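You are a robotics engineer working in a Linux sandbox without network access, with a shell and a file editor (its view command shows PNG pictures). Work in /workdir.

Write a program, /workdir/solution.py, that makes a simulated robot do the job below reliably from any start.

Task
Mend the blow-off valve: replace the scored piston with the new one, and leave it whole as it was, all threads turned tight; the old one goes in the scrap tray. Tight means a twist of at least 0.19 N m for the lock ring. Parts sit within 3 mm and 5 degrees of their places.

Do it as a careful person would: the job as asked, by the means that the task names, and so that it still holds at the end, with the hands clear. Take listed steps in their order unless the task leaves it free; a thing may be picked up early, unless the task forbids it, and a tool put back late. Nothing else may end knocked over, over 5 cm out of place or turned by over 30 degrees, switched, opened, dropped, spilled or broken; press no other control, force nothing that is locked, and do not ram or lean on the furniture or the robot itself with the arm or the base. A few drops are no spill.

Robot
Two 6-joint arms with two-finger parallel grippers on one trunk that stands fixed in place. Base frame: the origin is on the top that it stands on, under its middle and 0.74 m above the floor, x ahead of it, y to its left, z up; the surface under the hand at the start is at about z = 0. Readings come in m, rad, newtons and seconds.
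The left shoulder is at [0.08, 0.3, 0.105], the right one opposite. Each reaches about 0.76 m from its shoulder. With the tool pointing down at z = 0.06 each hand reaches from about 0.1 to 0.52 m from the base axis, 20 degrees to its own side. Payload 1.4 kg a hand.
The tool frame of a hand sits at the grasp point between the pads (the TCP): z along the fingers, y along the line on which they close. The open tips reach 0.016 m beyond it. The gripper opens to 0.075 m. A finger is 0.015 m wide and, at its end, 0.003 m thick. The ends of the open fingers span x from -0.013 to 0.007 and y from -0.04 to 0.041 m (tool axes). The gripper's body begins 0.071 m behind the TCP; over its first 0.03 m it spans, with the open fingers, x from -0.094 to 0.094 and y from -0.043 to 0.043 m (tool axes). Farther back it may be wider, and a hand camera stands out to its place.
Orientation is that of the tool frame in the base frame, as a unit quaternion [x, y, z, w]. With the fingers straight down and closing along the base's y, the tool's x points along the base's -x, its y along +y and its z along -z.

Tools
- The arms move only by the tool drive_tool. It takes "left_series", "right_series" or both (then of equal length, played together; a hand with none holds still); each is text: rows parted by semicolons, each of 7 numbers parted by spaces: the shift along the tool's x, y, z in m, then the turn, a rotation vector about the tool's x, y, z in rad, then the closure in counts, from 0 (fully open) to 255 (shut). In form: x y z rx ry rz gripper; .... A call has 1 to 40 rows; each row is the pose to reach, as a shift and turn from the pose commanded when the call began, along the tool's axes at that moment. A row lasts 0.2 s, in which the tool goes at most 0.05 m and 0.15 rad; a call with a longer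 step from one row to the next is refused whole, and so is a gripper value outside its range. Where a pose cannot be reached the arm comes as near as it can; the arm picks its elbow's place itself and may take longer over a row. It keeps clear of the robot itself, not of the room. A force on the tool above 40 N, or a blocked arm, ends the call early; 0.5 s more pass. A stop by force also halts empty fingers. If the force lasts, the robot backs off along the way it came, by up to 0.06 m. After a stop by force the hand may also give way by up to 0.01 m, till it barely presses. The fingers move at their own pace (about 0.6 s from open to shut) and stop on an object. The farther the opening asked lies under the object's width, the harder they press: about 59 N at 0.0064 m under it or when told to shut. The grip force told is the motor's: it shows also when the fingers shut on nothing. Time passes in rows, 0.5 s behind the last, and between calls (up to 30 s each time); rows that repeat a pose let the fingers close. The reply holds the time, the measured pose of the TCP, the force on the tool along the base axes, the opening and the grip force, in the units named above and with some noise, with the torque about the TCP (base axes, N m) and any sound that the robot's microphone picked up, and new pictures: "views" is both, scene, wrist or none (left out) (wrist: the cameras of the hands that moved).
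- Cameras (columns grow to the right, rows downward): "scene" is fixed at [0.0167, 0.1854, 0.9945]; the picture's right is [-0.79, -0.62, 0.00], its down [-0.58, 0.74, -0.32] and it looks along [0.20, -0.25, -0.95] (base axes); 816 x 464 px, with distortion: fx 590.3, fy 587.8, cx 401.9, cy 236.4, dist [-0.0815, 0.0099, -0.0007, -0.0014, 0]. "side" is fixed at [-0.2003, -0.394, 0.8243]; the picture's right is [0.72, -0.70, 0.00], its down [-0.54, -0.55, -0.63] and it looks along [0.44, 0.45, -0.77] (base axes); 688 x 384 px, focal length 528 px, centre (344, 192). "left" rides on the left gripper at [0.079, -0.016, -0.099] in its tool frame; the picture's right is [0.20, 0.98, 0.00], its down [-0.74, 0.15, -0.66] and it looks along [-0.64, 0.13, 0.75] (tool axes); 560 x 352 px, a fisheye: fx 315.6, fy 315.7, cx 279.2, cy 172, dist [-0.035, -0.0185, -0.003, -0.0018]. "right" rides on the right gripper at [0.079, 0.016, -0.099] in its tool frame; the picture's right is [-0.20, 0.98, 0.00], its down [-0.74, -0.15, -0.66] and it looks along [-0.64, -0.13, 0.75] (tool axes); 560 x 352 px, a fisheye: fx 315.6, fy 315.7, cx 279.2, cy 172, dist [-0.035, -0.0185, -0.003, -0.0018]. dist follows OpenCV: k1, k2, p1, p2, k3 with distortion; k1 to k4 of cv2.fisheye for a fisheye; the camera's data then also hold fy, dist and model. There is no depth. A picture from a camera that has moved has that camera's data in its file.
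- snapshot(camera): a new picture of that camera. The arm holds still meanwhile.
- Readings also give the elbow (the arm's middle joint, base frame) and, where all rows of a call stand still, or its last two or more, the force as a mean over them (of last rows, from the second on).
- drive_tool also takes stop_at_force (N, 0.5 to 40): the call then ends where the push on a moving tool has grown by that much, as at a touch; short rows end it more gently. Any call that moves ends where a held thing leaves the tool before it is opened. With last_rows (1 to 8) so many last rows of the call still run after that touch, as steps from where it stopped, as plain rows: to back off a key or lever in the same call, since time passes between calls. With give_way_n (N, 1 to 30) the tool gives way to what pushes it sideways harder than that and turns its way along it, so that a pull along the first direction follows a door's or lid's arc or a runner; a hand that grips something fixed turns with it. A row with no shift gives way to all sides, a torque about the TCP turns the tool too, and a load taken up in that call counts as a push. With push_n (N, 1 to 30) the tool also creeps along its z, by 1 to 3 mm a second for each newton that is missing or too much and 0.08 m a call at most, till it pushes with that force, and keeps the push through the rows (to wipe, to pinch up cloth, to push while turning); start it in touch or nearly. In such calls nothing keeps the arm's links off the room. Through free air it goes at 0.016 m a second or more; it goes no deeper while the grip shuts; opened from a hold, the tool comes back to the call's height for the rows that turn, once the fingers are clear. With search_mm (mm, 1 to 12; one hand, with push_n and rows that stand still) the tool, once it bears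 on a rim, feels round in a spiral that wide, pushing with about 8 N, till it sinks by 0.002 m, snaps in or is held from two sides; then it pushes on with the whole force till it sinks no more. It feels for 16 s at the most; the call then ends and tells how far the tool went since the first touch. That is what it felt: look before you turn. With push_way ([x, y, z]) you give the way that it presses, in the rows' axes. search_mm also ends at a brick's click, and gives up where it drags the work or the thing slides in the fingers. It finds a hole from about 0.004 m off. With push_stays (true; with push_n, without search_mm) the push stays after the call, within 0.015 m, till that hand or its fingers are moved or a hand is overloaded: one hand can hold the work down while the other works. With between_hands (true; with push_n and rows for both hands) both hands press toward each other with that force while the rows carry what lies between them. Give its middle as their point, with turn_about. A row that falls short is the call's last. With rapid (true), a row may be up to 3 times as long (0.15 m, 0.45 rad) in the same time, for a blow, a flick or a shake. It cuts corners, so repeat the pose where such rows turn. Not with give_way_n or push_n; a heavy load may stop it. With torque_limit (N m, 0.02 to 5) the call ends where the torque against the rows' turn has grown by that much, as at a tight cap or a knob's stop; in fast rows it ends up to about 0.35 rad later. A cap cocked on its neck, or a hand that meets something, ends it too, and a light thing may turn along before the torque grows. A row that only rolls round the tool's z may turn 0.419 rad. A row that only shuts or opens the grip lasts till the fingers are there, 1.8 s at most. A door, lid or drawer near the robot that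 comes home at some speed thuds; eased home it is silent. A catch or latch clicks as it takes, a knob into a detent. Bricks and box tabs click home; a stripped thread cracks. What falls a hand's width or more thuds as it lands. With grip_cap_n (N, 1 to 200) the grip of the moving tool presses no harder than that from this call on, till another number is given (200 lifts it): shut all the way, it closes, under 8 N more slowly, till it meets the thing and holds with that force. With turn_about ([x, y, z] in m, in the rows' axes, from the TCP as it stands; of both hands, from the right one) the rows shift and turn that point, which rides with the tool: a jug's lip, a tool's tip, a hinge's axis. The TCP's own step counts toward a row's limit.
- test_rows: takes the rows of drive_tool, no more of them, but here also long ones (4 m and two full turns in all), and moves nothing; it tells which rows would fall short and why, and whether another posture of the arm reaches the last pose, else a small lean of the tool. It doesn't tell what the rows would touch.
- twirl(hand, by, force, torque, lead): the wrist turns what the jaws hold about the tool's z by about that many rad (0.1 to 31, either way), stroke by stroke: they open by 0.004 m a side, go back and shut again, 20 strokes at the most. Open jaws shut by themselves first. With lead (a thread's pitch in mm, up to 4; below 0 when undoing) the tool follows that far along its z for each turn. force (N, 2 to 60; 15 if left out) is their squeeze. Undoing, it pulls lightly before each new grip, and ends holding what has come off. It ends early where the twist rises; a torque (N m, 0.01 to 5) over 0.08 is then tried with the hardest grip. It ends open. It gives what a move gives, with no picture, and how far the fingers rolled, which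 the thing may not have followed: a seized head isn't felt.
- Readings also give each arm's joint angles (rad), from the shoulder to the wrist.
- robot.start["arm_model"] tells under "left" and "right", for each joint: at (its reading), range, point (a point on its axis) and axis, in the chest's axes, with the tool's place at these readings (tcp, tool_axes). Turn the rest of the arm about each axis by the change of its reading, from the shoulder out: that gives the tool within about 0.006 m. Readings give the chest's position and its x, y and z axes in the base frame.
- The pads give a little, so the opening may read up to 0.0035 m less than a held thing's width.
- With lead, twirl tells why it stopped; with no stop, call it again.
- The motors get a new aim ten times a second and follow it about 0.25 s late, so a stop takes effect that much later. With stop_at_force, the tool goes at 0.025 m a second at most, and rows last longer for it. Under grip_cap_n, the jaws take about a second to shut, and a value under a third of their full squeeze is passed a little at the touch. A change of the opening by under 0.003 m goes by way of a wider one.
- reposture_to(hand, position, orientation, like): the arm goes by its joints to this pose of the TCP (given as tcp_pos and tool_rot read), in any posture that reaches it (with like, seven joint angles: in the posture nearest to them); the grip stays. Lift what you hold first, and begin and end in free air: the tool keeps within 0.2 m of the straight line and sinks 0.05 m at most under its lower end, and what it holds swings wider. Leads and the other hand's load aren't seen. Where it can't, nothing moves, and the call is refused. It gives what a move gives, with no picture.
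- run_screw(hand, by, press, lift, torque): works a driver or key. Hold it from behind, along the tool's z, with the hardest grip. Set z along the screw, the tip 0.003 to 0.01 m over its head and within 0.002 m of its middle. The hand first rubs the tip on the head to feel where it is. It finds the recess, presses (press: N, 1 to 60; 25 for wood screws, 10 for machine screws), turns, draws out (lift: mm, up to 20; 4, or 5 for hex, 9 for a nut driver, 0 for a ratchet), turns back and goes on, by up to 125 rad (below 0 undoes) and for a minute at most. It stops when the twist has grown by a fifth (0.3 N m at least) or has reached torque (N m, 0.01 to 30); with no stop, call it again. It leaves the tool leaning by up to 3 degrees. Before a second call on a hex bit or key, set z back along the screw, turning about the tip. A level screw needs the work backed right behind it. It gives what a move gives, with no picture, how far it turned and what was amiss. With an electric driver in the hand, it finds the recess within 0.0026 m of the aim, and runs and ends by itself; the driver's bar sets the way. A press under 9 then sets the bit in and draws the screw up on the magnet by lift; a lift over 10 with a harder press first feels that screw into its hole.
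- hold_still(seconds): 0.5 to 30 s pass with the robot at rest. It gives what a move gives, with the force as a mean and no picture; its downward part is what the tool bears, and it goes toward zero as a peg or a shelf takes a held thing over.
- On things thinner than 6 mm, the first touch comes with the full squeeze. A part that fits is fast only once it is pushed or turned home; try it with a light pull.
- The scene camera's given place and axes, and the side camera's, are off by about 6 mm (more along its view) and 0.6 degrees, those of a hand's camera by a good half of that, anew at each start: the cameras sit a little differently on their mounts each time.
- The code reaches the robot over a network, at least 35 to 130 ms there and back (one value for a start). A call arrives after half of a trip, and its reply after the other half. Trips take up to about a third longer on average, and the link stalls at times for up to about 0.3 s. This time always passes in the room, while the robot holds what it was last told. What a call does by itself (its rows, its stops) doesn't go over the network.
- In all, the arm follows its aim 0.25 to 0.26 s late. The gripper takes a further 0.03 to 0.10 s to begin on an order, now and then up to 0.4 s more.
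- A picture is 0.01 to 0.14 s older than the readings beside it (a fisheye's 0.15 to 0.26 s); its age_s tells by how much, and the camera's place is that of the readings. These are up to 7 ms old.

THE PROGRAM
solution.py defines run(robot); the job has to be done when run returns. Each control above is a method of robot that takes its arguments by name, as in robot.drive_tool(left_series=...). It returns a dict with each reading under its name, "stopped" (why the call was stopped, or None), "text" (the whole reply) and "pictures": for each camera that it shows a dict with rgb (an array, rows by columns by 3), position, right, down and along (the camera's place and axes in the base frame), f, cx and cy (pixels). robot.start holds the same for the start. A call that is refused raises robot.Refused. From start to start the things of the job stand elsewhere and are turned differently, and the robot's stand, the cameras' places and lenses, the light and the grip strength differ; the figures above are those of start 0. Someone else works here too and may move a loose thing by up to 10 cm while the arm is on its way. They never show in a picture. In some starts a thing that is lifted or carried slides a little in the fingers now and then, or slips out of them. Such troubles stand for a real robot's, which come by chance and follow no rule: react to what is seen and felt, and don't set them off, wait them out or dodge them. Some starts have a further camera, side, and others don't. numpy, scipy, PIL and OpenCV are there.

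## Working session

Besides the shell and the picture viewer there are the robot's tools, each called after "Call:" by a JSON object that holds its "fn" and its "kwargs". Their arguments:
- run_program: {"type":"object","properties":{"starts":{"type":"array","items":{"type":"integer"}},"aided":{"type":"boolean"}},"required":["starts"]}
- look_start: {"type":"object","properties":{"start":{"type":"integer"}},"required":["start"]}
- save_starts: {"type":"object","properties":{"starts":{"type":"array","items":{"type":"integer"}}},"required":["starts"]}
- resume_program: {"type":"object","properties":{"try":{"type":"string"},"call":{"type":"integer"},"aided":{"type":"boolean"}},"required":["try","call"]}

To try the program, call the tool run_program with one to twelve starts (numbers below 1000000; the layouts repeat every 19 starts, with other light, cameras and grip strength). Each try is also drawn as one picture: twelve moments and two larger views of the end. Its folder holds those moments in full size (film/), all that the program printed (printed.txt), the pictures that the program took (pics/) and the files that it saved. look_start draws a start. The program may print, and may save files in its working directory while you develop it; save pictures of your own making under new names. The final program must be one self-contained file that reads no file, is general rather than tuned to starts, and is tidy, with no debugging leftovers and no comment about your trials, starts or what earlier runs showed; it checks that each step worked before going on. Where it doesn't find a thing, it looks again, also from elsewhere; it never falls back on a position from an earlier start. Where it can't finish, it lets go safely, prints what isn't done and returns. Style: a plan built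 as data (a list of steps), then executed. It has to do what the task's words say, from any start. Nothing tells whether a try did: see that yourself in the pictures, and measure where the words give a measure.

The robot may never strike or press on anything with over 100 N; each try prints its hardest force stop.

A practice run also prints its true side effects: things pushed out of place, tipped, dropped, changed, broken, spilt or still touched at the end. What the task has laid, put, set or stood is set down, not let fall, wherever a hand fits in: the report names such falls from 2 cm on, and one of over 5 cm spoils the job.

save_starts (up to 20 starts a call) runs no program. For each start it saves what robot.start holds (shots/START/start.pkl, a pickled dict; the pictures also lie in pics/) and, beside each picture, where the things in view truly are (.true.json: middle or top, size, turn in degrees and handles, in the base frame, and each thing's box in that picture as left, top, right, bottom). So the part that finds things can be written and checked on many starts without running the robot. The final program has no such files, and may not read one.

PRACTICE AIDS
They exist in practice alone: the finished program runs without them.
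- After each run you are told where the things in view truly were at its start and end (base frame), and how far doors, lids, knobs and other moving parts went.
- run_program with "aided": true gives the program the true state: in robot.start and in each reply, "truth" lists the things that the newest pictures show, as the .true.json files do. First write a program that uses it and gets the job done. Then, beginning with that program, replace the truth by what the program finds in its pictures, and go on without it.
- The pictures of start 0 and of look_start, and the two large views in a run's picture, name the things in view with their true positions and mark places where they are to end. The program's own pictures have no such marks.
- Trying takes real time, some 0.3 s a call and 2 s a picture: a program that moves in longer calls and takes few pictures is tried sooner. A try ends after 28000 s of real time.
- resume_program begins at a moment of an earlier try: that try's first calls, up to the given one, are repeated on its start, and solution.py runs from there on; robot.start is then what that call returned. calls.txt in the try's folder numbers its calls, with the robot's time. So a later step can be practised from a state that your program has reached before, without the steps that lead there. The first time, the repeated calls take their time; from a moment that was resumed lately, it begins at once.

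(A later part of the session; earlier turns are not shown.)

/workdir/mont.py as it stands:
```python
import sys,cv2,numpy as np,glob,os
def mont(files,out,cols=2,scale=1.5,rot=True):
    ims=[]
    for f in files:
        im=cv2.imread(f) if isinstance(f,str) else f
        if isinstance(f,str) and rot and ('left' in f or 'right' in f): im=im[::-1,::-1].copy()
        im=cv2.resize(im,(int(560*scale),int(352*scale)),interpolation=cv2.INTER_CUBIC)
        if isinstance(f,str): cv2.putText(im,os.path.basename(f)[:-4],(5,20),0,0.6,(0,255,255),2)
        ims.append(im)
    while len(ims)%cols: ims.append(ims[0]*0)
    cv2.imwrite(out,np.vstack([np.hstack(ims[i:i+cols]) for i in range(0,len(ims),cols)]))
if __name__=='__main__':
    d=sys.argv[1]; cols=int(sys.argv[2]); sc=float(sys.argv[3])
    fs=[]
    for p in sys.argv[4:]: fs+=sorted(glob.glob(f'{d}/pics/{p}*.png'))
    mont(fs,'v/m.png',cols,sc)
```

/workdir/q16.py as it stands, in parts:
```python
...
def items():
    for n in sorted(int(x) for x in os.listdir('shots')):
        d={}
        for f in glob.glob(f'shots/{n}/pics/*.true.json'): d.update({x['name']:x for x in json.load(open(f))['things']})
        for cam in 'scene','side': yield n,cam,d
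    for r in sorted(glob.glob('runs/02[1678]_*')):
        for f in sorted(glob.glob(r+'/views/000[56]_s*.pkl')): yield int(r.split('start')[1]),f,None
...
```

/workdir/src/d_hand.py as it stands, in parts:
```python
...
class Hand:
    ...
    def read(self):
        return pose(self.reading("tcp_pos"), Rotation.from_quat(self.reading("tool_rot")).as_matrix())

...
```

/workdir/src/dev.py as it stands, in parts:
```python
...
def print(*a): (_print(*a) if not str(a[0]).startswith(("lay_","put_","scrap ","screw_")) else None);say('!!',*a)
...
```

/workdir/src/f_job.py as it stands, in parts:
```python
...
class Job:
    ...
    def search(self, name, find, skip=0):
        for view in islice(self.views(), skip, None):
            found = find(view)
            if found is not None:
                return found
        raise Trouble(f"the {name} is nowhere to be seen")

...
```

```bash
cd /workdir; cat chk.py; ls runs/038_start2042/pics | tail -12; ls runs/038_start2042/views | tail -20; cat q33.py
```

```text
"""contact sheet: for each run, every picture as a thumbnail within a range"""
import sys,glob,cv2,numpy as np,os
d=sys.argv[1]; lo,hi=int(sys.argv[2]),int(sys.argv[3]); cols=int(sys.argv[4]) if len(sys.argv)>4 else 6
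from mont import mont
fs=[f for f in sorted(glob.glob(d+'/pics/*.png')) if lo<=int(os.path.basename(f)[:3])<=hi]
mont(fs,sys.argv[5] if len(sys.argv)>5 else 'v/m.png',cols,3.0/cols)
print(len(fs))
201_scene.json
201_scene.png
202_right.json
202_right.png
204_scene.json
204_scene.png
205_right.json
205_right.png
207_scene.json
207_scene.png
208_right.json
208_right.png
0151_scene.pkl
0152_l_.pkl
0154_scene.pkl
0155_l_.pkl
0157_scene.pkl
0158_l_.pkl
0161_scene.pkl
0162_r_.pkl
0164_scene.pkl
0165_r_.pkl
0167_scene.pkl
0168_r_.pkl
0170_scene.pkl
0171_r_.pkl
0173_scene.pkl
0174_r_.pkl
0176_scene.pkl
0177_r_.pkl
0179_scene.pkl
0180_r_.pkl
from q32 import *
P={p.name:p for p in (RING,DOME,SEAT,SPRING,OLD_PISTON,NEW_PISTON)}
_fe=fit_edges;log=[]
def fit_edges2(views,*a,**k):
    r=_fe(views,*a,**k);log.append(r);return r
import ov;ov.fit_edges=fit_edges2
def go(tag,views,part,b,t):
    log.clear();T=find_lodged(views,part,b.on_valve(part),b.axis+b.top*UP,[(BODY,b.valve),*b.bodies()])
    r=[x for x in log if x[0] is T];r=r[0] if r else max(log,key=lambda x:(x[1]-.45)*x[2])
    c=np.mean([coloured(v,tints(v)[part.tint],part,r[0])[0] for v in views])
    print(tag,part.name[:8],'true',t,len(views),'None' if T is None else 'SITS' if b.sits(part,T) else 'ASKEW',((carry(r[0],part.height/2*UP)-b.axis)*1e3).round().astype(int),'t%.0f s%.2f m%.0f c%.2f'%(tilt_of(r[0])/DEG,r[1],(r[1]-.45)*r[2],c),flush=True)
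if __name__=='__main__':
  jobs=[];seen=set()
  if sys.argv[2]=='drop':
    for f in cases(sys.argv[3:]):
        views,part,b,t=load(f);key=(f[:18],part.name,str(t and t['centre']))
        if key in seen: continue
        seen.add(key)
        if len(seen)%2==int(sys.argv[1]): go(f[14:18],views,part,b,t and (((np.array(t['centre'])-b.axis)*1e3).round().astype(int).tolist(),t['tilt']))
  else:
    for d in sorted(sum((glob.glob(f'runs/{r}_start*') for r in sys.argv[3:]),[]))[int(sys.argv[1])::2]:
        groups={}
        for f in sorted(glob.glob(d+'/views/*_[lr]_.pkl')):
            v=lv(f)
            if v.width>0.072 and v.V is not None and norm((v.T@inv(v.mount))[:2,3]-v.V[:2,3])>0.04 and norm((v.T@inv(v.mount))[:2,3]-v.V[:2,3])<0.1 and len(v.stack) in(1,5):
                g=groups.setdefault((f[-6],v.stack[-1]),[])
                if len(g)<4 and (not g or int(v.name[:4])-int(g[-1].name[:4])<6): g.append(v)
        for (h,name),g in groups.items():
            if len(g)<3 or name=='lock ring' and sys.argv[2]!='ring': continue
            b=Bench([np.array([.08,.3,0]),np.array([.08,-.3,0])]);b.valve=g[0].V;b.stack=[P[n] for n in g[0].stack];views=[]
            for v in g:
                T,s=find_nearby(v,b.shape,b.valve,b.bodies(),(0.04,))
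                if s>0.5: views.append(v.placed(b.valve@inv(T)@v.T))
            b.stack.pop();go(d[-4:]+h,views,P[name],b,'home')
```

View /workdir/runs/038_start2044/film.png

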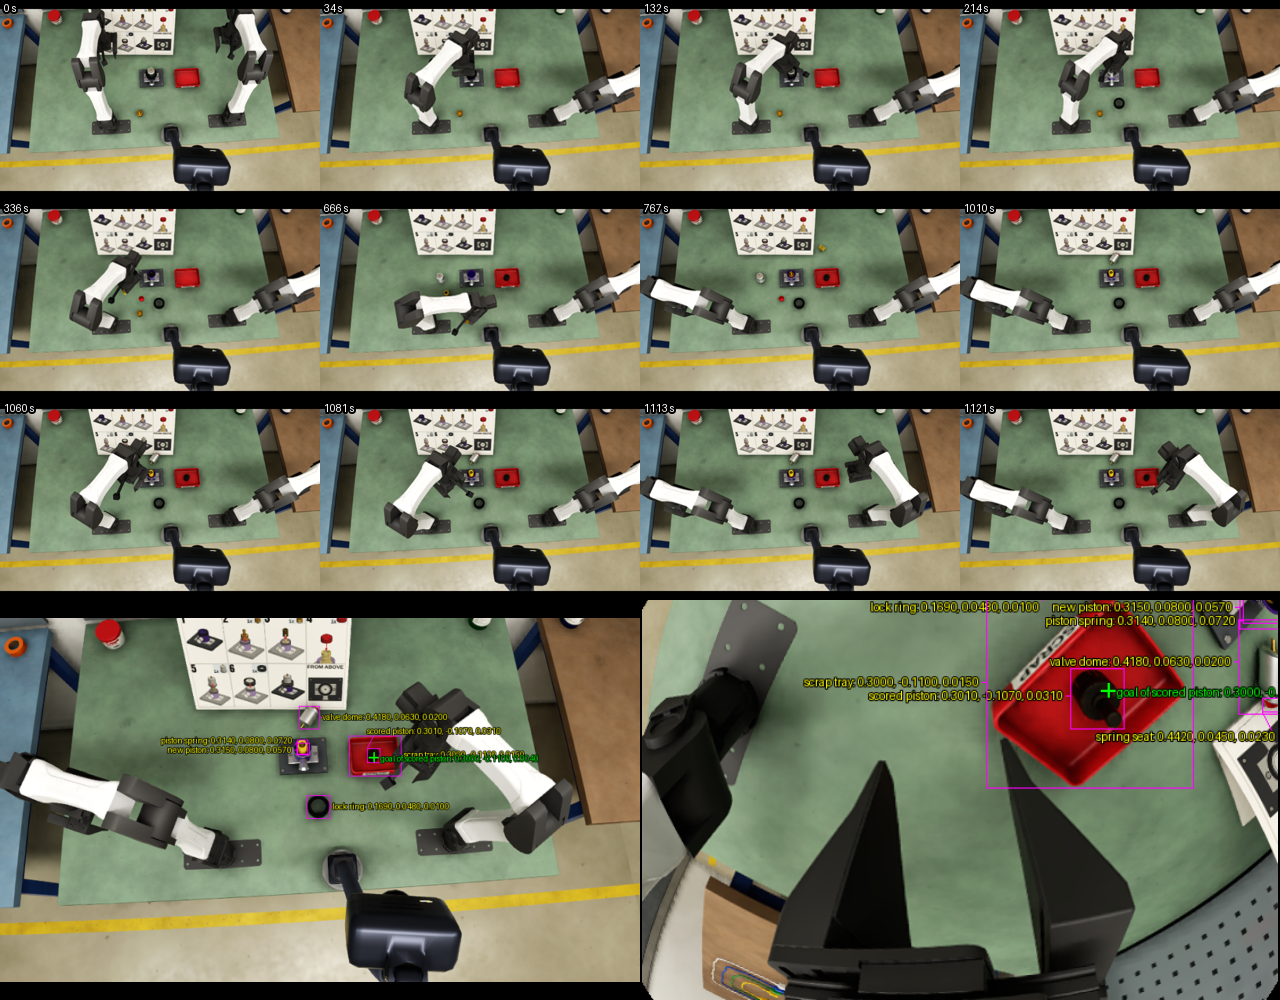

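```bash
cd /workdir; cat > q34.py <<'E'
import glob,re,collections
res=collections.defaultdict(list)
for f in sorted(glob.glob('runs/03[78]_start*/out.txt')+glob.glob('runs/02*_start*/out.txt')+glob.glob('runs/03[0-3]_start*/out.txt')):
    L=open(f,errors='ignore').read().split('\n')
    for i,l in enumerate(L):
        m=re.match(r'\s+lift_of (.*) (\S+)$',l)
        if not m: continue
        s=[float(x.split('[')[0].split()[-1]) for x in L[i-3:i] if x.strip().startswith('fit') and 'valve' not in x]
        c=[x.split()[-2] for x in L[i-1:i] if 'colour' in x]
        chk=any('check_valve' in x for x in L[i-9:i])
        t=re.search(r' t(\d+)$',L[i+1])
        if m[2]!='None': res[m[1],chk].append('%.2f/%s%s'%(max(s),c[0] if c else '-','!' if t and int(t[1])>4 else ''))
for k,v in sorted(res.items()): print(k,' '.join(sorted(v)[:40]))
E
python3 q34.py; cat q32.py
```

```text
('dome', False) 0.67/- 0.69/- 0.69/- 0.70/- 0.70/- 0.71/- 0.72/- 0.72/- 0.72/- 0.72/0.49 0.73/- 0.73/- 0.73/- 0.74/- 0.74/- 0.74/- 0.74/- 0.74/- 0.74/0.73 0.75/- 0.75/- 0.75/- 0.75/- 0.75/- 0.76/- 0.76/- 0.76/- 0.76/- 0.77/- 0.77/- 0.78/- 0.78/- 0.79/- 0.79/- 0.80/- 0.80/-
('dome', True) 0.72/0.83 0.78/0.77
('lock ring', False) 0.66/- 0.66/- 0.66/0.60 0.68/- 0.68/- 0.69/- 0.69/- 0.69/- 0.70/- 0.70/- 0.70/- 0.70/0.62 0.71/- 0.71/- 0.71/0.58 0.72/- 0.72/0.61 0.73/- 0.73/- 0.73/- 0.73/- 0.73/- 0.73/- 0.73/0.58 0.73/0.60 0.74/- 0.74/- 0.74/- 0.74/- 0.74/- 0.74/- 0.74/- 0.74/- 0.74/- 0.74/- 0.74/- 0.74/- 0.74/- 0.74/0.60 0.74/0.62
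('new piston', False) 0.54/-! 0.75/- 0.76/- 0.77/- 0.77/- 0.77/- 0.77/0.72 0.78/- 0.78/- 0.78/- 0.78/0.73 0.79/- 0.79/- 0.79/- 0.79/- 0.79/- 0.79/0.70 0.80/- 0.80/- 0.80/- 0.80/- 0.80/- 0.80/- 0.80/- 0.80/- 0.80/- 0.80/- 0.80/0.69 0.81/- 0.81/- 0.81/- 0.81/- 0.81/- 0.81/- 0.81/- 0.82/- 0.82/- 0.82/- 0.82/- 0.82/-
('new piston', True) 0.56/0.55! 0.74/0.74
('spring', False) 0.51/-! 0.75/- 0.77/1.00! 0.78/- 0.78/- 0.78/- 0.79/- 0.79/- 0.80/- 0.80/- 0.80/- 0.80/- 0.80/-! 0.81/- 0.81/- 0.81/-! 0.81/-! 0.81/-! 0.82/- 0.82/- 0.82/- 0.82/- 0.82/- 0.82/- 0.82/- 0.82/- 0.82/- 0.82/-! 0.83/- 0.83/- 0.83/- 0.83/- 0.83/- 0.83/- 0.83/-! 0.83/-! 0.84/- 0.84/-
('spring', True) 0.77/1.00 0.79/0.99 0.80/0.99 0.80/0.99 0.81/0.99 0.81/1.00 0.82/0.87 0.82/0.98 0.83/0.85 0.83/0.99 0.84/0.89 0.84/1.00 0.84/1.00 0.84/1.00 0.85/0.85 0.85/0.88
('spring seat', False) 0.77/- 0.77/- 0.77/- 0.78/- 0.79/- 0.79/- 0.79/- 0.80/- 0.80/- 0.80/- 0.80/- 0.80/- 0.80/- 0.80/0.95 0.81/- 0.81/- 0.81/- 0.81/- 0.81/- 0.81/- 0.81/- 0.81/- 0.81/- 0.81/0.95 0.81/0.96 0.82/- 0.82/- 0.82/- 0.82/- 0.82/- 0.82/- 0.82/- 0.82/-! 0.82/0.94 0.83/- 0.83/- 0.83/-! 0.83/0.95 0.84/- 0.85/-
('spring seat', True) 0.79/0.94 0.80/0.95 0.80/0.95 0.81/0.93 0.81/0.94 0.81/0.94 0.81/0.94 0.81/0.94 0.81/0.95 0.82/0.94 0.83/0.95
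from ov import *
import glob,sys,time,re,os
def cases(runs):
    for run in runs:
      for f in sorted(glob.glob(f'runs/{run}_start*/views/*_askew0.pkl')):
        yield f
def load(f):
    ds=[pickle.load(open(g,'rb')) for g in sorted(glob.glob(f.replace('askew0','askew?')))]
    views=[]
    for d in ds:
        v=View.__new__(View);v.__dict__.update({k:d[k] for k in ('T','focal','centre','fisheye','k','rgb','size','hidden')});v.image=cv2.GaussianBlur(v.rgb.astype(np.float32),(0,0),0.7);views.append(v)
    d=ds[0];P={p.name:p for p in (RING,DOME,SEAT,SPRING,OLD_PISTON,NEW_PISTON)}
    b=Bench([np.array([.08,.3,0]),np.array([.08,-.3,0])]);b.valve=d['V'];b.stack=[P[n] for n in d['stack']];b.loose={P[n]:T for n,T in d['loose'].items()}
    t=d['truth'].get({'dome':'valve dome','spring':'piston spring'}.get(d['part'],d['part']))
    return views,P[d['part']],b,t
if __name__=='__main__':
  seen=set()
  for f in cases(sys.argv[2:]):
    views,part,b,t=load(f);key=(f[:18],part.name,str(t and t['centre']))
    if key in seen: continue
    seen.add(key)
    if len(seen)%2!=int(sys.argv[1]): continue
    t0=time.time();others=[(BODY,b.valve),*b.bodies()]
    G=sorted(askew_guesses(views,part,b.axis+b.top*UP),key=lambda g:-g[0]);t1=time.time()
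    fits=[fit_freely(views,part,T,others) for T in [b.on_valve(part)]+[g[1] for g in G[:12]]]
    masks=[tints(v)[part.tint] for v in views]
    print(f[14:18],part.name[:8],'true',t and (((np.array(t['centre'])-b.axis)*1e3).round().astype(int),t['tilt']),len(views),'%.0f+%.0fs'%(t1-t0,time.time()-t1),end=' ')
    for k in sorted(range(13),key=lambda k:-fits[k][2])[:1]+[0]:
        T,s,m=fits[k];c=np.mean([coloured(v,mk,part,T) for v,mk in zip(views,masks)],0)
        print('| #%d'%k,((carry(T,part.height/2*UP)-b.axis)*1e3).round().astype(int),'t%.0f s%.2f m%.0f c%.2f'%(tilt_of(T)/DEG,s,m,c[0]),end=' ')
    print(flush=True)
```

```bash
cd /workdir; cat ov.py | head -20; (timeout 560 python3 q33.py 0 drop 038 > q33_0.txt 2>&1 &) ; timeout 560 python3 q33.py 1 drop 038 > q33_1.txt 2>&1; sleep 5; cat q33_0.txt q33_1.txt | sort
```

```text
"offline helpers on top of src"
import glob,pickle,os,sys
for f in sorted(glob.glob('/workdir/src/[a-z]_*.py')): exec(compile(open(f).read(),f,'exec'))
np.set_printoptions(precision=2,suppress=True,linewidth=200)
def lv(p):
    f=sorted(glob.glob(p if p.startswith('/') or p.startswith('runs') else 'runs/'+p))[0]
    v=View.__new__(View);v.__dict__.update(pickle.load(open(f,'rb')));v.image=cv2.GaussianBlur(v.rgb.astype(np.float32),(0,0),0.7);v.name=os.path.basename(f)[:-4];return v
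def crop(v,centre=None,half=90,size=450,draws=(),gain=1.0,gamma=1.0):
    c=np.array([280,176.]) if centre is None else (v.project(centre) if len(centre)==3 else np.array(centre,float))
    s=size/2/half;sg=-1 if v.fisheye else 1
    M=np.array([[sg*s,0,size/2-sg*s*c[0]],[0,sg*s,size/2-sg*s*c[1]]])
    im=cv2.warpAffine(v.rgb[...,::-1].copy(),M,(size,size),flags=cv2.INTER_CUBIC)
    im=np.clip(255*(im/255.*gain)**gamma,0,255).astype(np.uint8)
    for P,col in draws:
        if len(P)==0: continue
        uv=(v.project(P) if np.shape(P)[1]==3 else np.array(P))@M[:,:2].T+M[:,2]
        for u in uv: cv2.circle(im,(int(u[0]*16),int(u[1]*16)),16,col,-1,cv2.LINE_AA,4)
    cv2.putText(im,getattr(v,'name',''),(3,14),0,0.5,(0,255,255),1)
    return im
def tile(ims,cols,out='v/m.png'):
2041 dome true ([-125, 97, 20], 96) 4 None [-7  5 72] t28 s0.43 m-8 c0.04
2041 dome true ([-156, 122, 20], 96) 4 None [-7 -7 56] t43 s0.42 m-9 c0.18
2041 new pist true ([-114, -83, 27], 0) 4 None [-1  0 57] t6 s0.48 m7 c0.00
2041 scored p true ([-3, 8, 76], 25) 4 None [-4  7 76] t25 s0.56 m42 c0.96
2041 spring s true ([-100, 73, 8], 180) 4 None [ 2 -1 94] t16 s0.27 m-47 c0.01
2041 spring s true ([8, -2, 96], 0) 4 ASKEW [ 7 -2 95] t1 s0.80 m109 c0.94
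2041 spring true ([64, -153, 12], 90) 4 None [-19 -45 119] t50 s0.46 m2 c0.41
2042 dome true ([72, 57, 20], 96) 4 None [ 1 -1 56] t28 s0.56 m31 c0.02
2042 spring s true ([96, 77, 23], 120) 4 None [ 0  2 89] t8 s0.37 m-25 c0.00
2043 dome true ([65, -42, 26], 81) 4 None [-8  2 76] t21 s0.46 m6 c0.03
2043 scored p true ([10, 5, 75], 36) 4 ASKEW [ 9  5 75] t37 s0.68 m90 c0.95
2043 spring s true ([74, -48, 25], 107) 4 None [-1  1 95] t8 s0.38 m-21 c0.00
2043 spring s true None 4 None [ 1  0 93] t17 s0.38 m-23 c0.00
2044 dome true ([102, -17, 20], 96) 4 None [ 0  1 57] t26 s0.50 m13 c0.02
2044 new pist true ([-12, 1, 74], 58) 4 ASKEW [-12   1  74] t57 s0.62 m72 c0.87
2044 scored p true ([2, -10, 75], 44) 4 ASKEW [  3 -10  75] t46 s0.69 m97 c0.94
2044 spring s true ([-1, -4, 95], 13) 4 ASKEW [ 0 -4 94] t14 s0.77 m99 c0.93
2044 spring s true ([126, -35, 23], 111) 4 None [ 1 -3 95] t26 s0.35 m-29 c0.01
2044 spring true ([166, -181, 12], 90) 4 None [-3  2 59] t44 s0.53 m27 c0.74
2045 dome true ([110, -178, 31], 0) 4 None [-3  3 66] t137 s0.61 m20 c0.07
2045 lock rin true ([0, 0, 96], 22) 4 ASKEW [ 0  0 97] t23 s0.69 m112 c0.74
2045 lock rin true ([1, -1, 97], 27) 4 ASKEW [ 1 -1 98] t28 s0.72 m123 c0.80
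2045 new pist true ([11, 7, 68], 84) 4 ASKEW [12  7 68] t83 s0.66 m87 c0.77
2045 scored p true ([14, -104, 27], 0) 4 None [-9  8 66] t58 s0.52 m24 c0.69
2045 spring s true ([-119, -95, 14], 90) 4 None [ 0  0 96] t17 s0.30 m-45 c0.00
2045 spring s true ([-3, -3, 95], 13) 4 ASKEW [-3 -3 95] t13 s0.83 m118 c0.93
2045 spring s true ([4, -1, 95], 13) 4 ASKEW [ 4 -1 94] t12 s0.80 m109 c0.94
2046 dome true ([-66, 200, 20], 96) 4 None [-4  4 67] t29 s0.52 m24 c0.04
2046 dome true ([-71, 115, 20], 96) 4 None [-3  2 60] t24 s0.52 m20 c0.04
2046 new pist true ([6, 100, 16], 90) 4 None [ 0  0 56] t6 s0.43 m-5 c0.00
2046 scored p true ([8, 5, 76], 32) 4 ASKEW [ 7  6 76] t34 s0.64 m78 c0.96
2046 spring s true ([2, 2, 95], 12) 4 ASKEW [ 2  3 95] t11 s0.83 m116 c0.93
2047 scored p true ([-133, 72, 16], 90) 4 None [ 4 13 52] t120 s0.64 m42 c0.72
2047 spring true ([-196, 70, 12], 90) 4 None [-5 -3 62] t58 s0.57 m40 c0.65
2048 new pist true ([-10, 3, 75], 40) 4 ASKEW [-10   3  75] t39 s0.68 m97 c0.85
2048 scored p true ([-2, -13, 68], 84) 4 ASKEW [ -2 -14  67] t85 s0.62 m66 c0.94
2048 spring s true ([3, -2, 95], 11) 4 ASKEW [ 2 -2 94] t11 s0.80 m108 c0.92
```

```bash
cd /workdir; f=runs/038_start2048/out.txt; n=$(grep -an "LANDED dome" $f | head -1 | cut -d: -f1); sed -n "$n,\$p" $f | grep -av "try\|colour\|  fit \|hold" | awk '/stance/{c++; if(c>6) next} !/stance/{c=0} {print}' | cut -c1-170 | head -90
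```

```text
LANDED dome ([57, -179, 20], 96) # 611 FOUND None
CHECKED dome False 
-- locate dome
-- park
#612 40 t917 l [-68.2 444.2 154.3] tilt [0.6 0.3] roll 1 F [1.7, 2.0, 1.6] Tz 0.06 w 75.1 0.0
#613 3 t918 l [-67.6 443.5 154.5] tilt [ 0.2 -0.1] roll 0 F [-0.1, 2.3, 1.3] Tz -0.01 w 75.1 0.1
      found dome (array([271.6, -95.4,   1. ]), 'tilt 95 way 90')
      truth valve dome [272 -99  20] y-167 t96
-- park
-- check_valve spring seat
-- park
      stance l [215.4  79.8  85. ] r 270 score 1.00 roll 0.0 lean 0.00
#616 40 t930 l [ 35.4  56.4 155.1] tilt [-0.1  0. ] roll 0 F [-1.1, 1.6, -1.4] Tz 0.01 w 75.1 0.1
#617 11 t933 l [ -9.2  12.1 154.7] tilt [-0.1  0.1] roll 0 F [-1.1, 1.8, -1.4] Tz 0.04 w 75.1 0.1
      lift_of spring seat -0.0017683104137134614
      truth spring seat [216  80  93] y-108 t0
CHECKED spring seat True in stack
      stance l [215.4  79.8  56. ] r 270 score 1.00 roll 0.0 lean 0.00
      stance l [271.6 -95.4   1. ] r 449 score 0.55 roll 1.2 lean 0.00
      stance r [215.4  79.8  56. ] r 410 score 0.88 roll 1.2 lean 0.00
      stance r [271.6 -95.4   1. ] r 294 score 0.53 roll -0.9 lean 0.00
      stance l [271.6 -95.4   1. ] r 449 score -0.52 roll -0.5 lean 0.78
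      stance r [271.6 -95.4   1. ] r 294 score -1.22 roll 0.8 lean -0.72
-- pick_up dome right
-- park
#619 40 t942 l [-14.6 418.8 155.8] tilt [-0.1 -0.1] roll -0 F [1.9, 0.7, 0.7] Tz 0.06 w 75.1 0.0
#620 11 t945 l [-68.2 444.2 154.8] tilt [ 0. -0.] roll 0 F [-0.7, -3.2, -2.0] Tz 0.0 w 75.1 0.0
-- circle
#621 1 t946 r [ -68.6 -603.7  155.3] tilt [ 0. -0.] roll -0 F [-0.2, 0.0, 0.7] Tz -0.04 w 75.1 0.1
#622 40 t955 r [ -24.8 -134.9  155.1] tilt [0.2 0.1] roll -0 F [-0.7, -3.3, -2.3] Tz -0.01 w 75.1 0.0
#623 12 t958 r [-30.4 -73.4 153.9] tilt [0.7 1.6] roll 0 F [-0.4, -2.1, -1.4] Tz 0.03 w 75.1 0.2
mount True [  75.1   17.9 -100.9]
#626 15 t962 r [ 37.1 -65.6 139.1] tilt [0.1 0.4] roll 61 F [-2.7, -4.8, -2.5] Tz -0.02 w 75.1 0.1
#628 23 t968 r [-72.1 -20.6 141.9] tilt [0.3 0.8] roll -61 F [-0.2, 2.4, 1.8] Tz 0.04 w 75.1 0.1
#630 15 t972 r [-18.7 -46.4 153.7] tilt [1.7 4.2] roll -0 F [-0.1, 0.4, -1.1] Tz 0.05 w 75.1 0.1
      stance r [271.6 -95.4   1. ] r 294 score -0.47 roll 0.8 lean 0.00
#632 15 t976 r [  56.  -189.7  111.4] tilt [-0.  0.] roll 48 F [-0.9, -2.4, -1.5] Tz -0.04 w 75.1 0.0
#633 1 t977 r [  56.2 -189.9  111.4] tilt [0.  0.1] roll 48 F [-0.7, 0.0, 0.0] Tz 0.03 w 58.9 0.0
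      found dome (array([270.3, -99. ,   0.7]), 'tilt 96 way -85')
      truth valve dome [272 -99  20] y-167 t96
      found dome (array([270.3, -99. ,   0.7]), 'tilt 96 way -85')
      truth valve dome [272 -99  20] y-167 t96
      stance l [270.3 -99.    0.7] r 451 score -1.04 roll -0.4 lean -0.72
      stance r [270.3 -99.    0.7] r 291 score -0.62 roll 0.9 lean 0.78
      stance l [270.3 -99.    0.7] r 451 score -0.54 roll -0.4 lean 0.00
      stance r [270.3 -99.    0.7] r 291 score -0.58 roll 0.9 lean 0.00
-- pick_up dome right
      stance r [270.3 -99.    0.7] r 291 score -0.58 roll 0.9 lean 0.00
#635 10 t981 r [  56.6 -193.9  110.8] tilt [0.2 0.2] roll 54 F [0.0, -0.3, -0.9] Tz 0.0 w 58.9 0.0
#636 1 t982 r [  56.7 -193.9  110.7] tilt [0.1 0.2] roll 54 F [0.7, 0.1, 0.9] Tz 0.0 w 58.9 0.1
      found dome (array([271.4, -96.8,  -7.5]), 'tilt 95 way -85')
      truth valve dome [272 -99  20] y-167 t96
      found dome (array([271.4, -96.8,  -7.5]), 'tilt 95 way -85')
      truth valve dome [272 -99  20] y-167 t96
#638 2 t984 r [  56.6 -193.9  110.7] tilt [0.1 0.2] roll 54 F [0.9, 0.6, 0.6] Tz 0.0 w 58.9 0.2
#639 10 t986 r [  55.  -177.4   62.9] tilt [-0.2 -0.1] roll 51 F [-0.6, -1.1, -0.7] Tz -0.02 w 58.9 0.0
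      found dome (array([271. , -95.6,  -6.7]), 'tilt 95 way -86')
      truth valve dome [272 -99  20] y-167 t96
#641 9 t989 r [  56.  -174.7   19.3] tilt [0.1 0.1] roll 50 F [3.0, 1.7, 1.1] Tz 0.11 w 58.9 0.0
      found dome (array([270.1, -94.6,  -3.8]), 'tilt 95 way -85')
      truth valve dome [272 -99  20] y-167 t96
-- grip dome
#643 1 {'grip_cap_n': 35} t995 r [  55.9 -175.6   19.3] tilt [ 0. -0.] roll 50 F [-0.8, -2.0, 0.1] Tz 0.0 w 45.5 29.6
!! put_on (dome): the fingers did not close on the dome
-- recover dome
-- free_hand
#644 1 t996 r [  55.9 -175.6   19.3] tilt [ 0. -0.] roll 50 F [0.0, 0.4, 0.2] Tz 0.01 w 60.6 0.1
-- locate dome
-- park
#645 40 t1004 r [  -0.9 -575.5  153.5] tilt [-0.1 -0. ] roll 8 F [2.1, -1.7, 1.7] Tz 0.04 w 60.6 0.2
#646 12 t1008 r [ -68.2 -603.7  154.3] tilt [0.1 0.1] roll -0 F [0.0, -0.4, 0.0] Tz 0.02 w 60.6 0.0
      found dome (array([275.6, -97.6,  -1.7]), 'tilt 97 way 89')
      truth valve dome [273 -99  20] y-169 t96
-- park
      stance l [215.4  79.8  56. ] r 270 score 1.00 roll 0.0 lean 0.00
      stance l [275.6 -97.6  -1.7] r 452 score 0.44 roll 1.2 lean 0.00
      stance r [215.4  79.8  56. ] r 410 score 0.88 roll 1.2 lean 0.00
      stance r [275.6 -97.6  -1.7] r 296 score 0.43 roll -0.6 lean 0.00
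      stance l [275.6 -97.6  -1.7] r 452 score -0.67 roll -0.5 lean 0.78
      stance r [275.6 -97.6  -1.7] r 296 score -1.12 roll 0.8 lean -0.72
-- pick_up dome right
-- park
      stance r [275.6 -97.6  -1.7] r 296 score -0.62 roll 0.8 lean 0.00
#649 40 t1020 r [  60.4 -192.5  107.6] tilt [-0.  0.] roll 48 F [-0.4, 0.4, 0.5] Tz -0.07 w 60.6 0.0
#650 1 t1021 r [  59.6 -192.2  107.3] tilt [-0.2 -0.1] roll 48 F [-2.5, -2.7, -2.1] Tz 0.02 w 60.6 0.0
#651 1 t1023 r [  60.1 -192.2  107.3] tilt [-0.1 -0. ] roll 48 F [-0.6, -0.1, -1.1] Tz -0.02 w 58.6 0.1
      found dome (array([273.2, -96.8,  -7.2]), 'tilt 95 way -88')
      truth valve dome [273 -99  20] y-169 t96
      found dome (array([273.2, -96.8,  -7.2]), 'tilt 95 way -88')
      truth valve dome [273 -99  20] y-169 t96
```

```bash
cd /workdir; f=runs/038_start2041/out.txt; n=$(grep -an "LANDED dome" $f | head -1 | cut -d: -f1); sed -n "$n,\$p" $f | grep -av "try\|colour\|  fit \|hold" | awk '/stance/{c++; if(c>4) next} !/stance/{c=0} {print}' | grep -a -A14 -B14 "^!!" | cut -c1-170 | head -150
```

```text
#701 40 t1272 r [ 31.8 -91.6 156. ] tilt [5.5 6.8] roll -34 F [4.1, 3.1, 2.3] Tz 0.09 w 48.6 0.0
#702 22 t1277 r [-223.    40.5  110.1] tilt [-0.2  4.4] roll -47 F [0.0, -2.9, -1.3] Tz 0.0 w 48.6 0.2
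#703 1 t1278 r [-223.    40.5  110.1] tilt [-0.2  4.4] roll -47 F [-0.5, 0.0, -0.6] Tz 0.01 w 58.6 0.1
      found dome (array([120.2, 201. ,  -0.6]), 'tilt 96 way -132')
      truth valve dome [117 196  20] y56 t96
      found dome (array([120.2, 201. ,  -0.6]), 'tilt 96 way -132')
      truth valve dome [117 196  20] y56 t96
#705 2 t1280 r [-223.    40.5  110.1] tilt [-0.2  4.4] roll -47 F [-0.4, -0.3, -0.6] Tz -0.03 w 58.6 0.1
#706 15 t1284 r [-153.1  118.1   76.5] tilt [27.1 31. ] roll -36 F [-1.8, -0.2, 3.7] Tz -0.03 w 58.6 0.0
#707 6 t1286 r [-152.9  118.    76.4] tilt [26.7 31.5] roll -36 F [-0.2, -0.3, 2.8] Tz 0.03 w 58.6 0.0
#708 6 t1287 r [-153.   118.    76.1] tilt [27.  31.7] roll -36 F [-0.2, -5.8, 2.1] Tz 0.09 w 58.6 0.0
      found dome (array([117.6, 201.3,   4.7]), 'tilt 96 way -134')
      truth valve dome [117 196  20] y56 t96
   # 710 drive_tool TEXT ["right hand out of reach, approached as far as the arm can: row 3 (row 3: the arm would meet the robot's body; short by 0.013 m and 0.017 rad)"]
!! put_on (dome): the right hand fell short
-- recover dome
-- free_hand
-- locate dome
-- park
#711 40 t1298 r [ 117.2 -399.4  161.9] tilt [ 4.6 -5.4] roll -18 F [2.3, 0.8, -0.8] Tz -0.01 w 58.6 0.0
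#712 27 t1304 r [-116.2 -611.2  179.9] tilt [ 0.3 -5. ] roll -0 F [0.4, -1.0, 0.9] Tz 0.01 w 58.6 0.1
#713 6 t1306 r [-117.1 -605.3  178.5] tilt [ 0.2 -4.1] roll -0 F [0.4, -2.4, 0.6] Tz -0.02 w 58.6 0.1
#714 6 t1307 r [-117.7 -604.6  179. ] tilt [ 0.1 -4.1] roll -0 F [-0.6, 1.7, -2.1] Tz -0.06 w 58.6 0.1
      found dome (array([118.3, 197.9,   0. ]), 'tilt 96 way -134')
      truth valve dome [117 196  20] y56 t96
-- park
      stance l [264.9  79.9  56. ] r 301 score 1.00 roll -0.0 lean 0.00
      stance l [118.3 197.9   0. ] r 118 score 0.87 roll 0.6 lean 0.00
      stance r [264.9  79.9  56. ] r 432 score 0.48 roll 1.8 lean 0.00
--
#750 6 t1363 r [-142.3   90.4   53.1] tilt [30.5 23.1] roll -42 F [-0.1, -2.8, -0.7] Tz 0.03 w 58.6 0.0
      found dome (array([130.2, 187.4,   5. ]), 'tilt 96 way -139')
      truth valve dome [131 182  20] y128 t96
#752 2 t1365 r [-141.8   82.    58. ] tilt [30.5 20.4] roll -41 F [0.4, 1.1, 0.5] Tz 0.02 w 58.6 0.0
#753 6 t1366 r [-141.9   91.7   53. ] tilt [30.6 23.2] roll -42 F [0.6, -2.8, -1.6] Tz -0.03 w 58.6 0.1
#754 6 t1368 r [-143.2   91.    53.1] tilt [30.6 23.2] roll -42 F [-0.4, -2.2, -0.8] Tz 0.0 w 58.6 0.0
#755 6 t1370 r [-142.1   91.    53.3] tilt [30.6 23.2] roll -42 F [-0.2, 1.5, 0.4] Tz 0.03 w 58.6 0.0
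      found dome (array([130.6, 187.1,   5.1]), 'tilt 97 way -139')
      truth valve dome [131 182  20] y128 t96
#757 2 t1371 r [-143.2   82.    57.5] tilt [30.6 20.6] roll -41 F [1.4, -9.1, -1.6] Tz 0.07 w 58.6 0.0
#758 6 t1373 r [-141.9   90.9   54.6] tilt [30.2 23.4] roll -41 F [0.1, 0.2, 0.3] Tz 0.04 w 58.6 0.0
#759 6 t1375 r [-143.3   91.2   53.3] tilt [30.2 23.6] roll -41 F [0.1, 1.0, -0.7] Tz 0.08 w 58.6 0.1
#760 6 t1376 r [-141.3   91.5   53.8] tilt [30.5 23.3] roll -41 F [0.0, -5.3, -0.9] Tz -0.12 w 58.6 0.1
-- grip dome
!! put_on (dome): the fingers have shut on nothing
-- recover dome
-- free_hand
#762 1 t1380 r [-140.8   94.3   59.4] tilt [30.8 24.3] roll -41 F [0.0, -2.4, 0.3] Tz 0.02 w 35.1 0.0
-- locate dome
-- park
   # 763 drive_tool TEXT ['right hand out of reach, approached as far as the arm can: row 28 (row 28: joint 4 at its end (1 is at the shoulder); short by 0.017 m and 0.03
!! put_on (dome): the right hand fell short
-- recover dome
-- free_hand
-- check_valve dome
-- park
#764 40 t1395 r [-118.8 -601.7  160.7] tilt [0.6 0.7] roll 0 F [3.1, -4.1, 2.2] Tz -0.03 w 35.1 0.0
#765 1 t1396 r [-119.  -601.5  160.5] tilt [0.4 0.8] roll 0 F [0.1, 1.2, -1.9] Tz -0.04 w 35.1 0.0
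      stance l [264.9  79.9  56. ] r 301 score 1.00 roll -0.0 lean 0.00
#766 31 t1403 l [ -9.1  10.7 190.6] tilt [ 4.3 -4.7] roll -0 F [1.0, -1.5, 2.1] Tz 0.01 w 48.6 0.0
      lift_of dome None
      truth valve dome [140 177  20] y129 t96
-- circle
#768 1 t1404 l [-12.9  10.9 190.3] tilt [ 4.5 -4.5] roll -0 F [-0.3, 0.2, 1.1] Tz 0.05 w 74.8 0.0
#769 10 t1407 l [-54.4  58.8 155.1] tilt [ 0.  -0.2] roll -0 F [-0.5, -0.4, -0.6] Tz 0.04 w 74.8 0.1
#771 19 t1412 l [-75.5  -6.2 140.1] tilt [-0.   0.3] roll 65 F [0.4, 1.4, -1.2] Tz -0.03 w 74.8 0.2
--
      found dome (array([142. , 179.5,  -5.6]), 'tilt 96 way -139')
      truth valve dome [140 177  20] y129 t96
#798 2 t1465 l [-135.3   88.7  109.7] tilt [0.  0.2] roll 103 F [-0.1, -0.1, -0.1] Tz 0.01 w 58.6 0.2
#799 10 t1467 l [-120.7  101.4   65.3] tilt [-6.1 -5.5] roll 96 F [0.2, 0.3, 1.4] Tz 0.02 w 58.6 0.0
      found dome (array([139.1, 180.1,  -5.5]), 'tilt 96 way -140')
      truth valve dome [140 177  20] y129 t96
#801 9 t1470 l [-124.4  101.3   18.6] tilt [-6.6 -5.5] roll 95 F [-2.0, 0.8, -0.9] Tz 0.04 w 58.6 0.1
      found dome (array([138. , 179.2,  -2.4]), 'tilt 95 way -141')
      truth valve dome [140 177  20] y129 t96
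#803 6 t1472 l [-125.2  101.    21.3] tilt [-6.8 -5.4] roll 96 F [-0.5, -0.4, -0.8] Tz -0.01 w 58.6 0.1
      found dome (array([138.3, 178.9,  -2.1]), 'tilt 96 way -141')
      truth valve dome [140 177  20] y129 t96
-- grip dome
#805 1 {'grip_cap_n': 35} t1474 l [-125.1  100.6   21.7] tilt [-6.5 -5.6] roll 96 F [-0.3, 0.2, 0.1] Tz 0.0 w 42.9 33.8
!! put_on (dome): the fingers did not close on the dome
-- recover dome
-- free_hand
#806 1 t1475 l [-125.2  100.6   21.7] tilt [-6.5 -5.6] roll 96 F [-0.5, -0.5, 0.2] Tz 0.01 w 58.1 0.1
-- locate dome
-- park
#807 35 t1483 l [-118.5  443.6  155.7] tilt [ 0.1 -0.2] roll 0 F [0.2, -0.1, -0.7] Tz -0.01 w 58.1 0.1
      found dome (array([ 128. , -614.5,   -0.4]), 'tilt 1 way -152')
      truth valve dome [139 177  20] y129 t96
-- park
      stance l [264.9  79.9  56. ] r 301 score 1.00 roll -0.0 lean 0.00
      stance l [ 128.  -614.5   -0.4] r 917 score -1.00 roll 0.0 lean 0.00
      stance r [264.9  79.9  56. ] r 432 score 0.48 roll 1.8 lean 0.00
      stance r [ 128.  -614.5   -0.4] r 322 score 1.00 roll 0.0 lean 0.00
-- pick_up dome right
-- park
      stance r [ 128.  -614.5   -0.4] r 322 score 1.00 roll 0.0 lean 0.00
#810 14 t1492 r [-139.1 -679.5  110.4] tilt [-0.1  0. ] roll 0 F [-1.3, 1.4, -2.3] Tz 0.1 w 35.1 0.1
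#811 1 t1493 r [-140.2 -679.9  110.3] tilt [-0.2  0.1] roll 0 F [0.0, 0.3, -0.8] Tz 0.01 w 58.1 0.2
      found dome None
      truth valve dome [139 177  20] y129 t96
      found dome None
      truth valve dome [139 177  20] y129 t96
!! put_on (dome): the dome is not where it should be
-- recover dome
-- free_hand
-- locate dome
-- park
#813 14 t1497 r [-119.2 -603.3  155.2] tilt [-0.1  0. ] roll 0 F [-1.4, 3.5, -2.6] Tz 0.02 w 58.1 0.0
      found dome (array([139.9, 179.1,  -0.9]), 'tilt 97 way -140')
      truth valve dome [139 177  20] y129 t96
-- park
      stance l [264.9  79.9  56. ] r 301 score 1.00 roll -0.0 lean 0.00
      stance l [139.9 179.1  -0.9] r 145 score 0.94 roll 0.6 lean 0.00
      stance r [264.9  79.9  56. ] r 432 score 0.48 roll 1.8 lean 0.00
      stance r [139.9 179.1  -0.9] r 486 score 0.61 roll 1.8 lean 0.00
-- pick_up dome left
-- park
--
      found dome (array([142.1, 179.4,  -5.6]), 'tilt 96 way -139')
      truth valve dome [139 177  20] y129 t96
#826 2 t1513 l [-135.7   89.1  109.1] tilt [ 0.3 -0.2] roll 103 F [1.0, -0.7, 0.2] Tz -0.03 w 58.1 0.0
#827 9 t1515 l [-122.4  100.    65.1] tilt [-0.3  0.2] roll 96 F [-0.1, -0.9, 0.7] Tz 0.0 w 58.1 0.2
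      found dome (array([140.9, 179.9,  -5.1]), 'tilt 96 way -139')
      truth valve dome [139 177  20] y129 t96
#829 9 t1518 l [-123.9  100.1   18. ] tilt [-0.1  0.1] roll 97 F [1.7, -3.1, 1.3] Tz 0.03 w 58.1 0.2
      found dome (array([139.5, 178.6,  -1.5]), 'tilt 95 way -140')
      truth valve dome [139 177  20] y129 t96
#831 6 t1520 l [-125.8   98.7   23. ] tilt [ 0.  -0.1] roll 97 F [-1.6, 1.4, -0.2] Tz -0.03 w 58.1 0.0
      found dome (array([139.2, 178.5,  -1.8]), 'tilt 95 way -140')
      truth valve dome [139 177  20] y129 t96
-- grip dome
#833 1 {'grip_cap_n': 35} t1522 l [-125.3   99.2   22.6] tilt [-0.  0.] roll 97 F [0.1, 0.6, 0.4] Tz 0.02 w 42.7 33.9
!! put_on (dome): the fingers did not close on the dome
-- recover dome
-- free_hand
#834 1 t1523 l [-125.7   98.9   22.7] tilt [-0.   0.1] roll 97 F [-1.2, 0.3, 0.8] Tz -0.04 w 57.5 0.0
-- locate dome
-- park
#835 35 t1531 l [-118.3  442.7  155.7] tilt [-0.2 -0.1] roll 0 F [0.2, -3.6, -1.1] Tz -0.02 w 57.5 0.1
      found dome None
      truth valve dome [139 177  20] y129 t96
      found dome (array([141.2, 178. ,  -1. ]), 'tilt 96 way -140')
      truth valve dome [139 177  20] y129 t96
-- park
      stance l [264.9  79.9  56. ] r 301 score 1.00 roll -0.0 lean 0.00
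      stance l [141.2 178.   -1. ] r 147 score 0.94 roll 0.6 lean 0.00
      stance r [264.9  79.9  56. ] r 432 score 0.48 roll 1.8 lean 0.00
--
```

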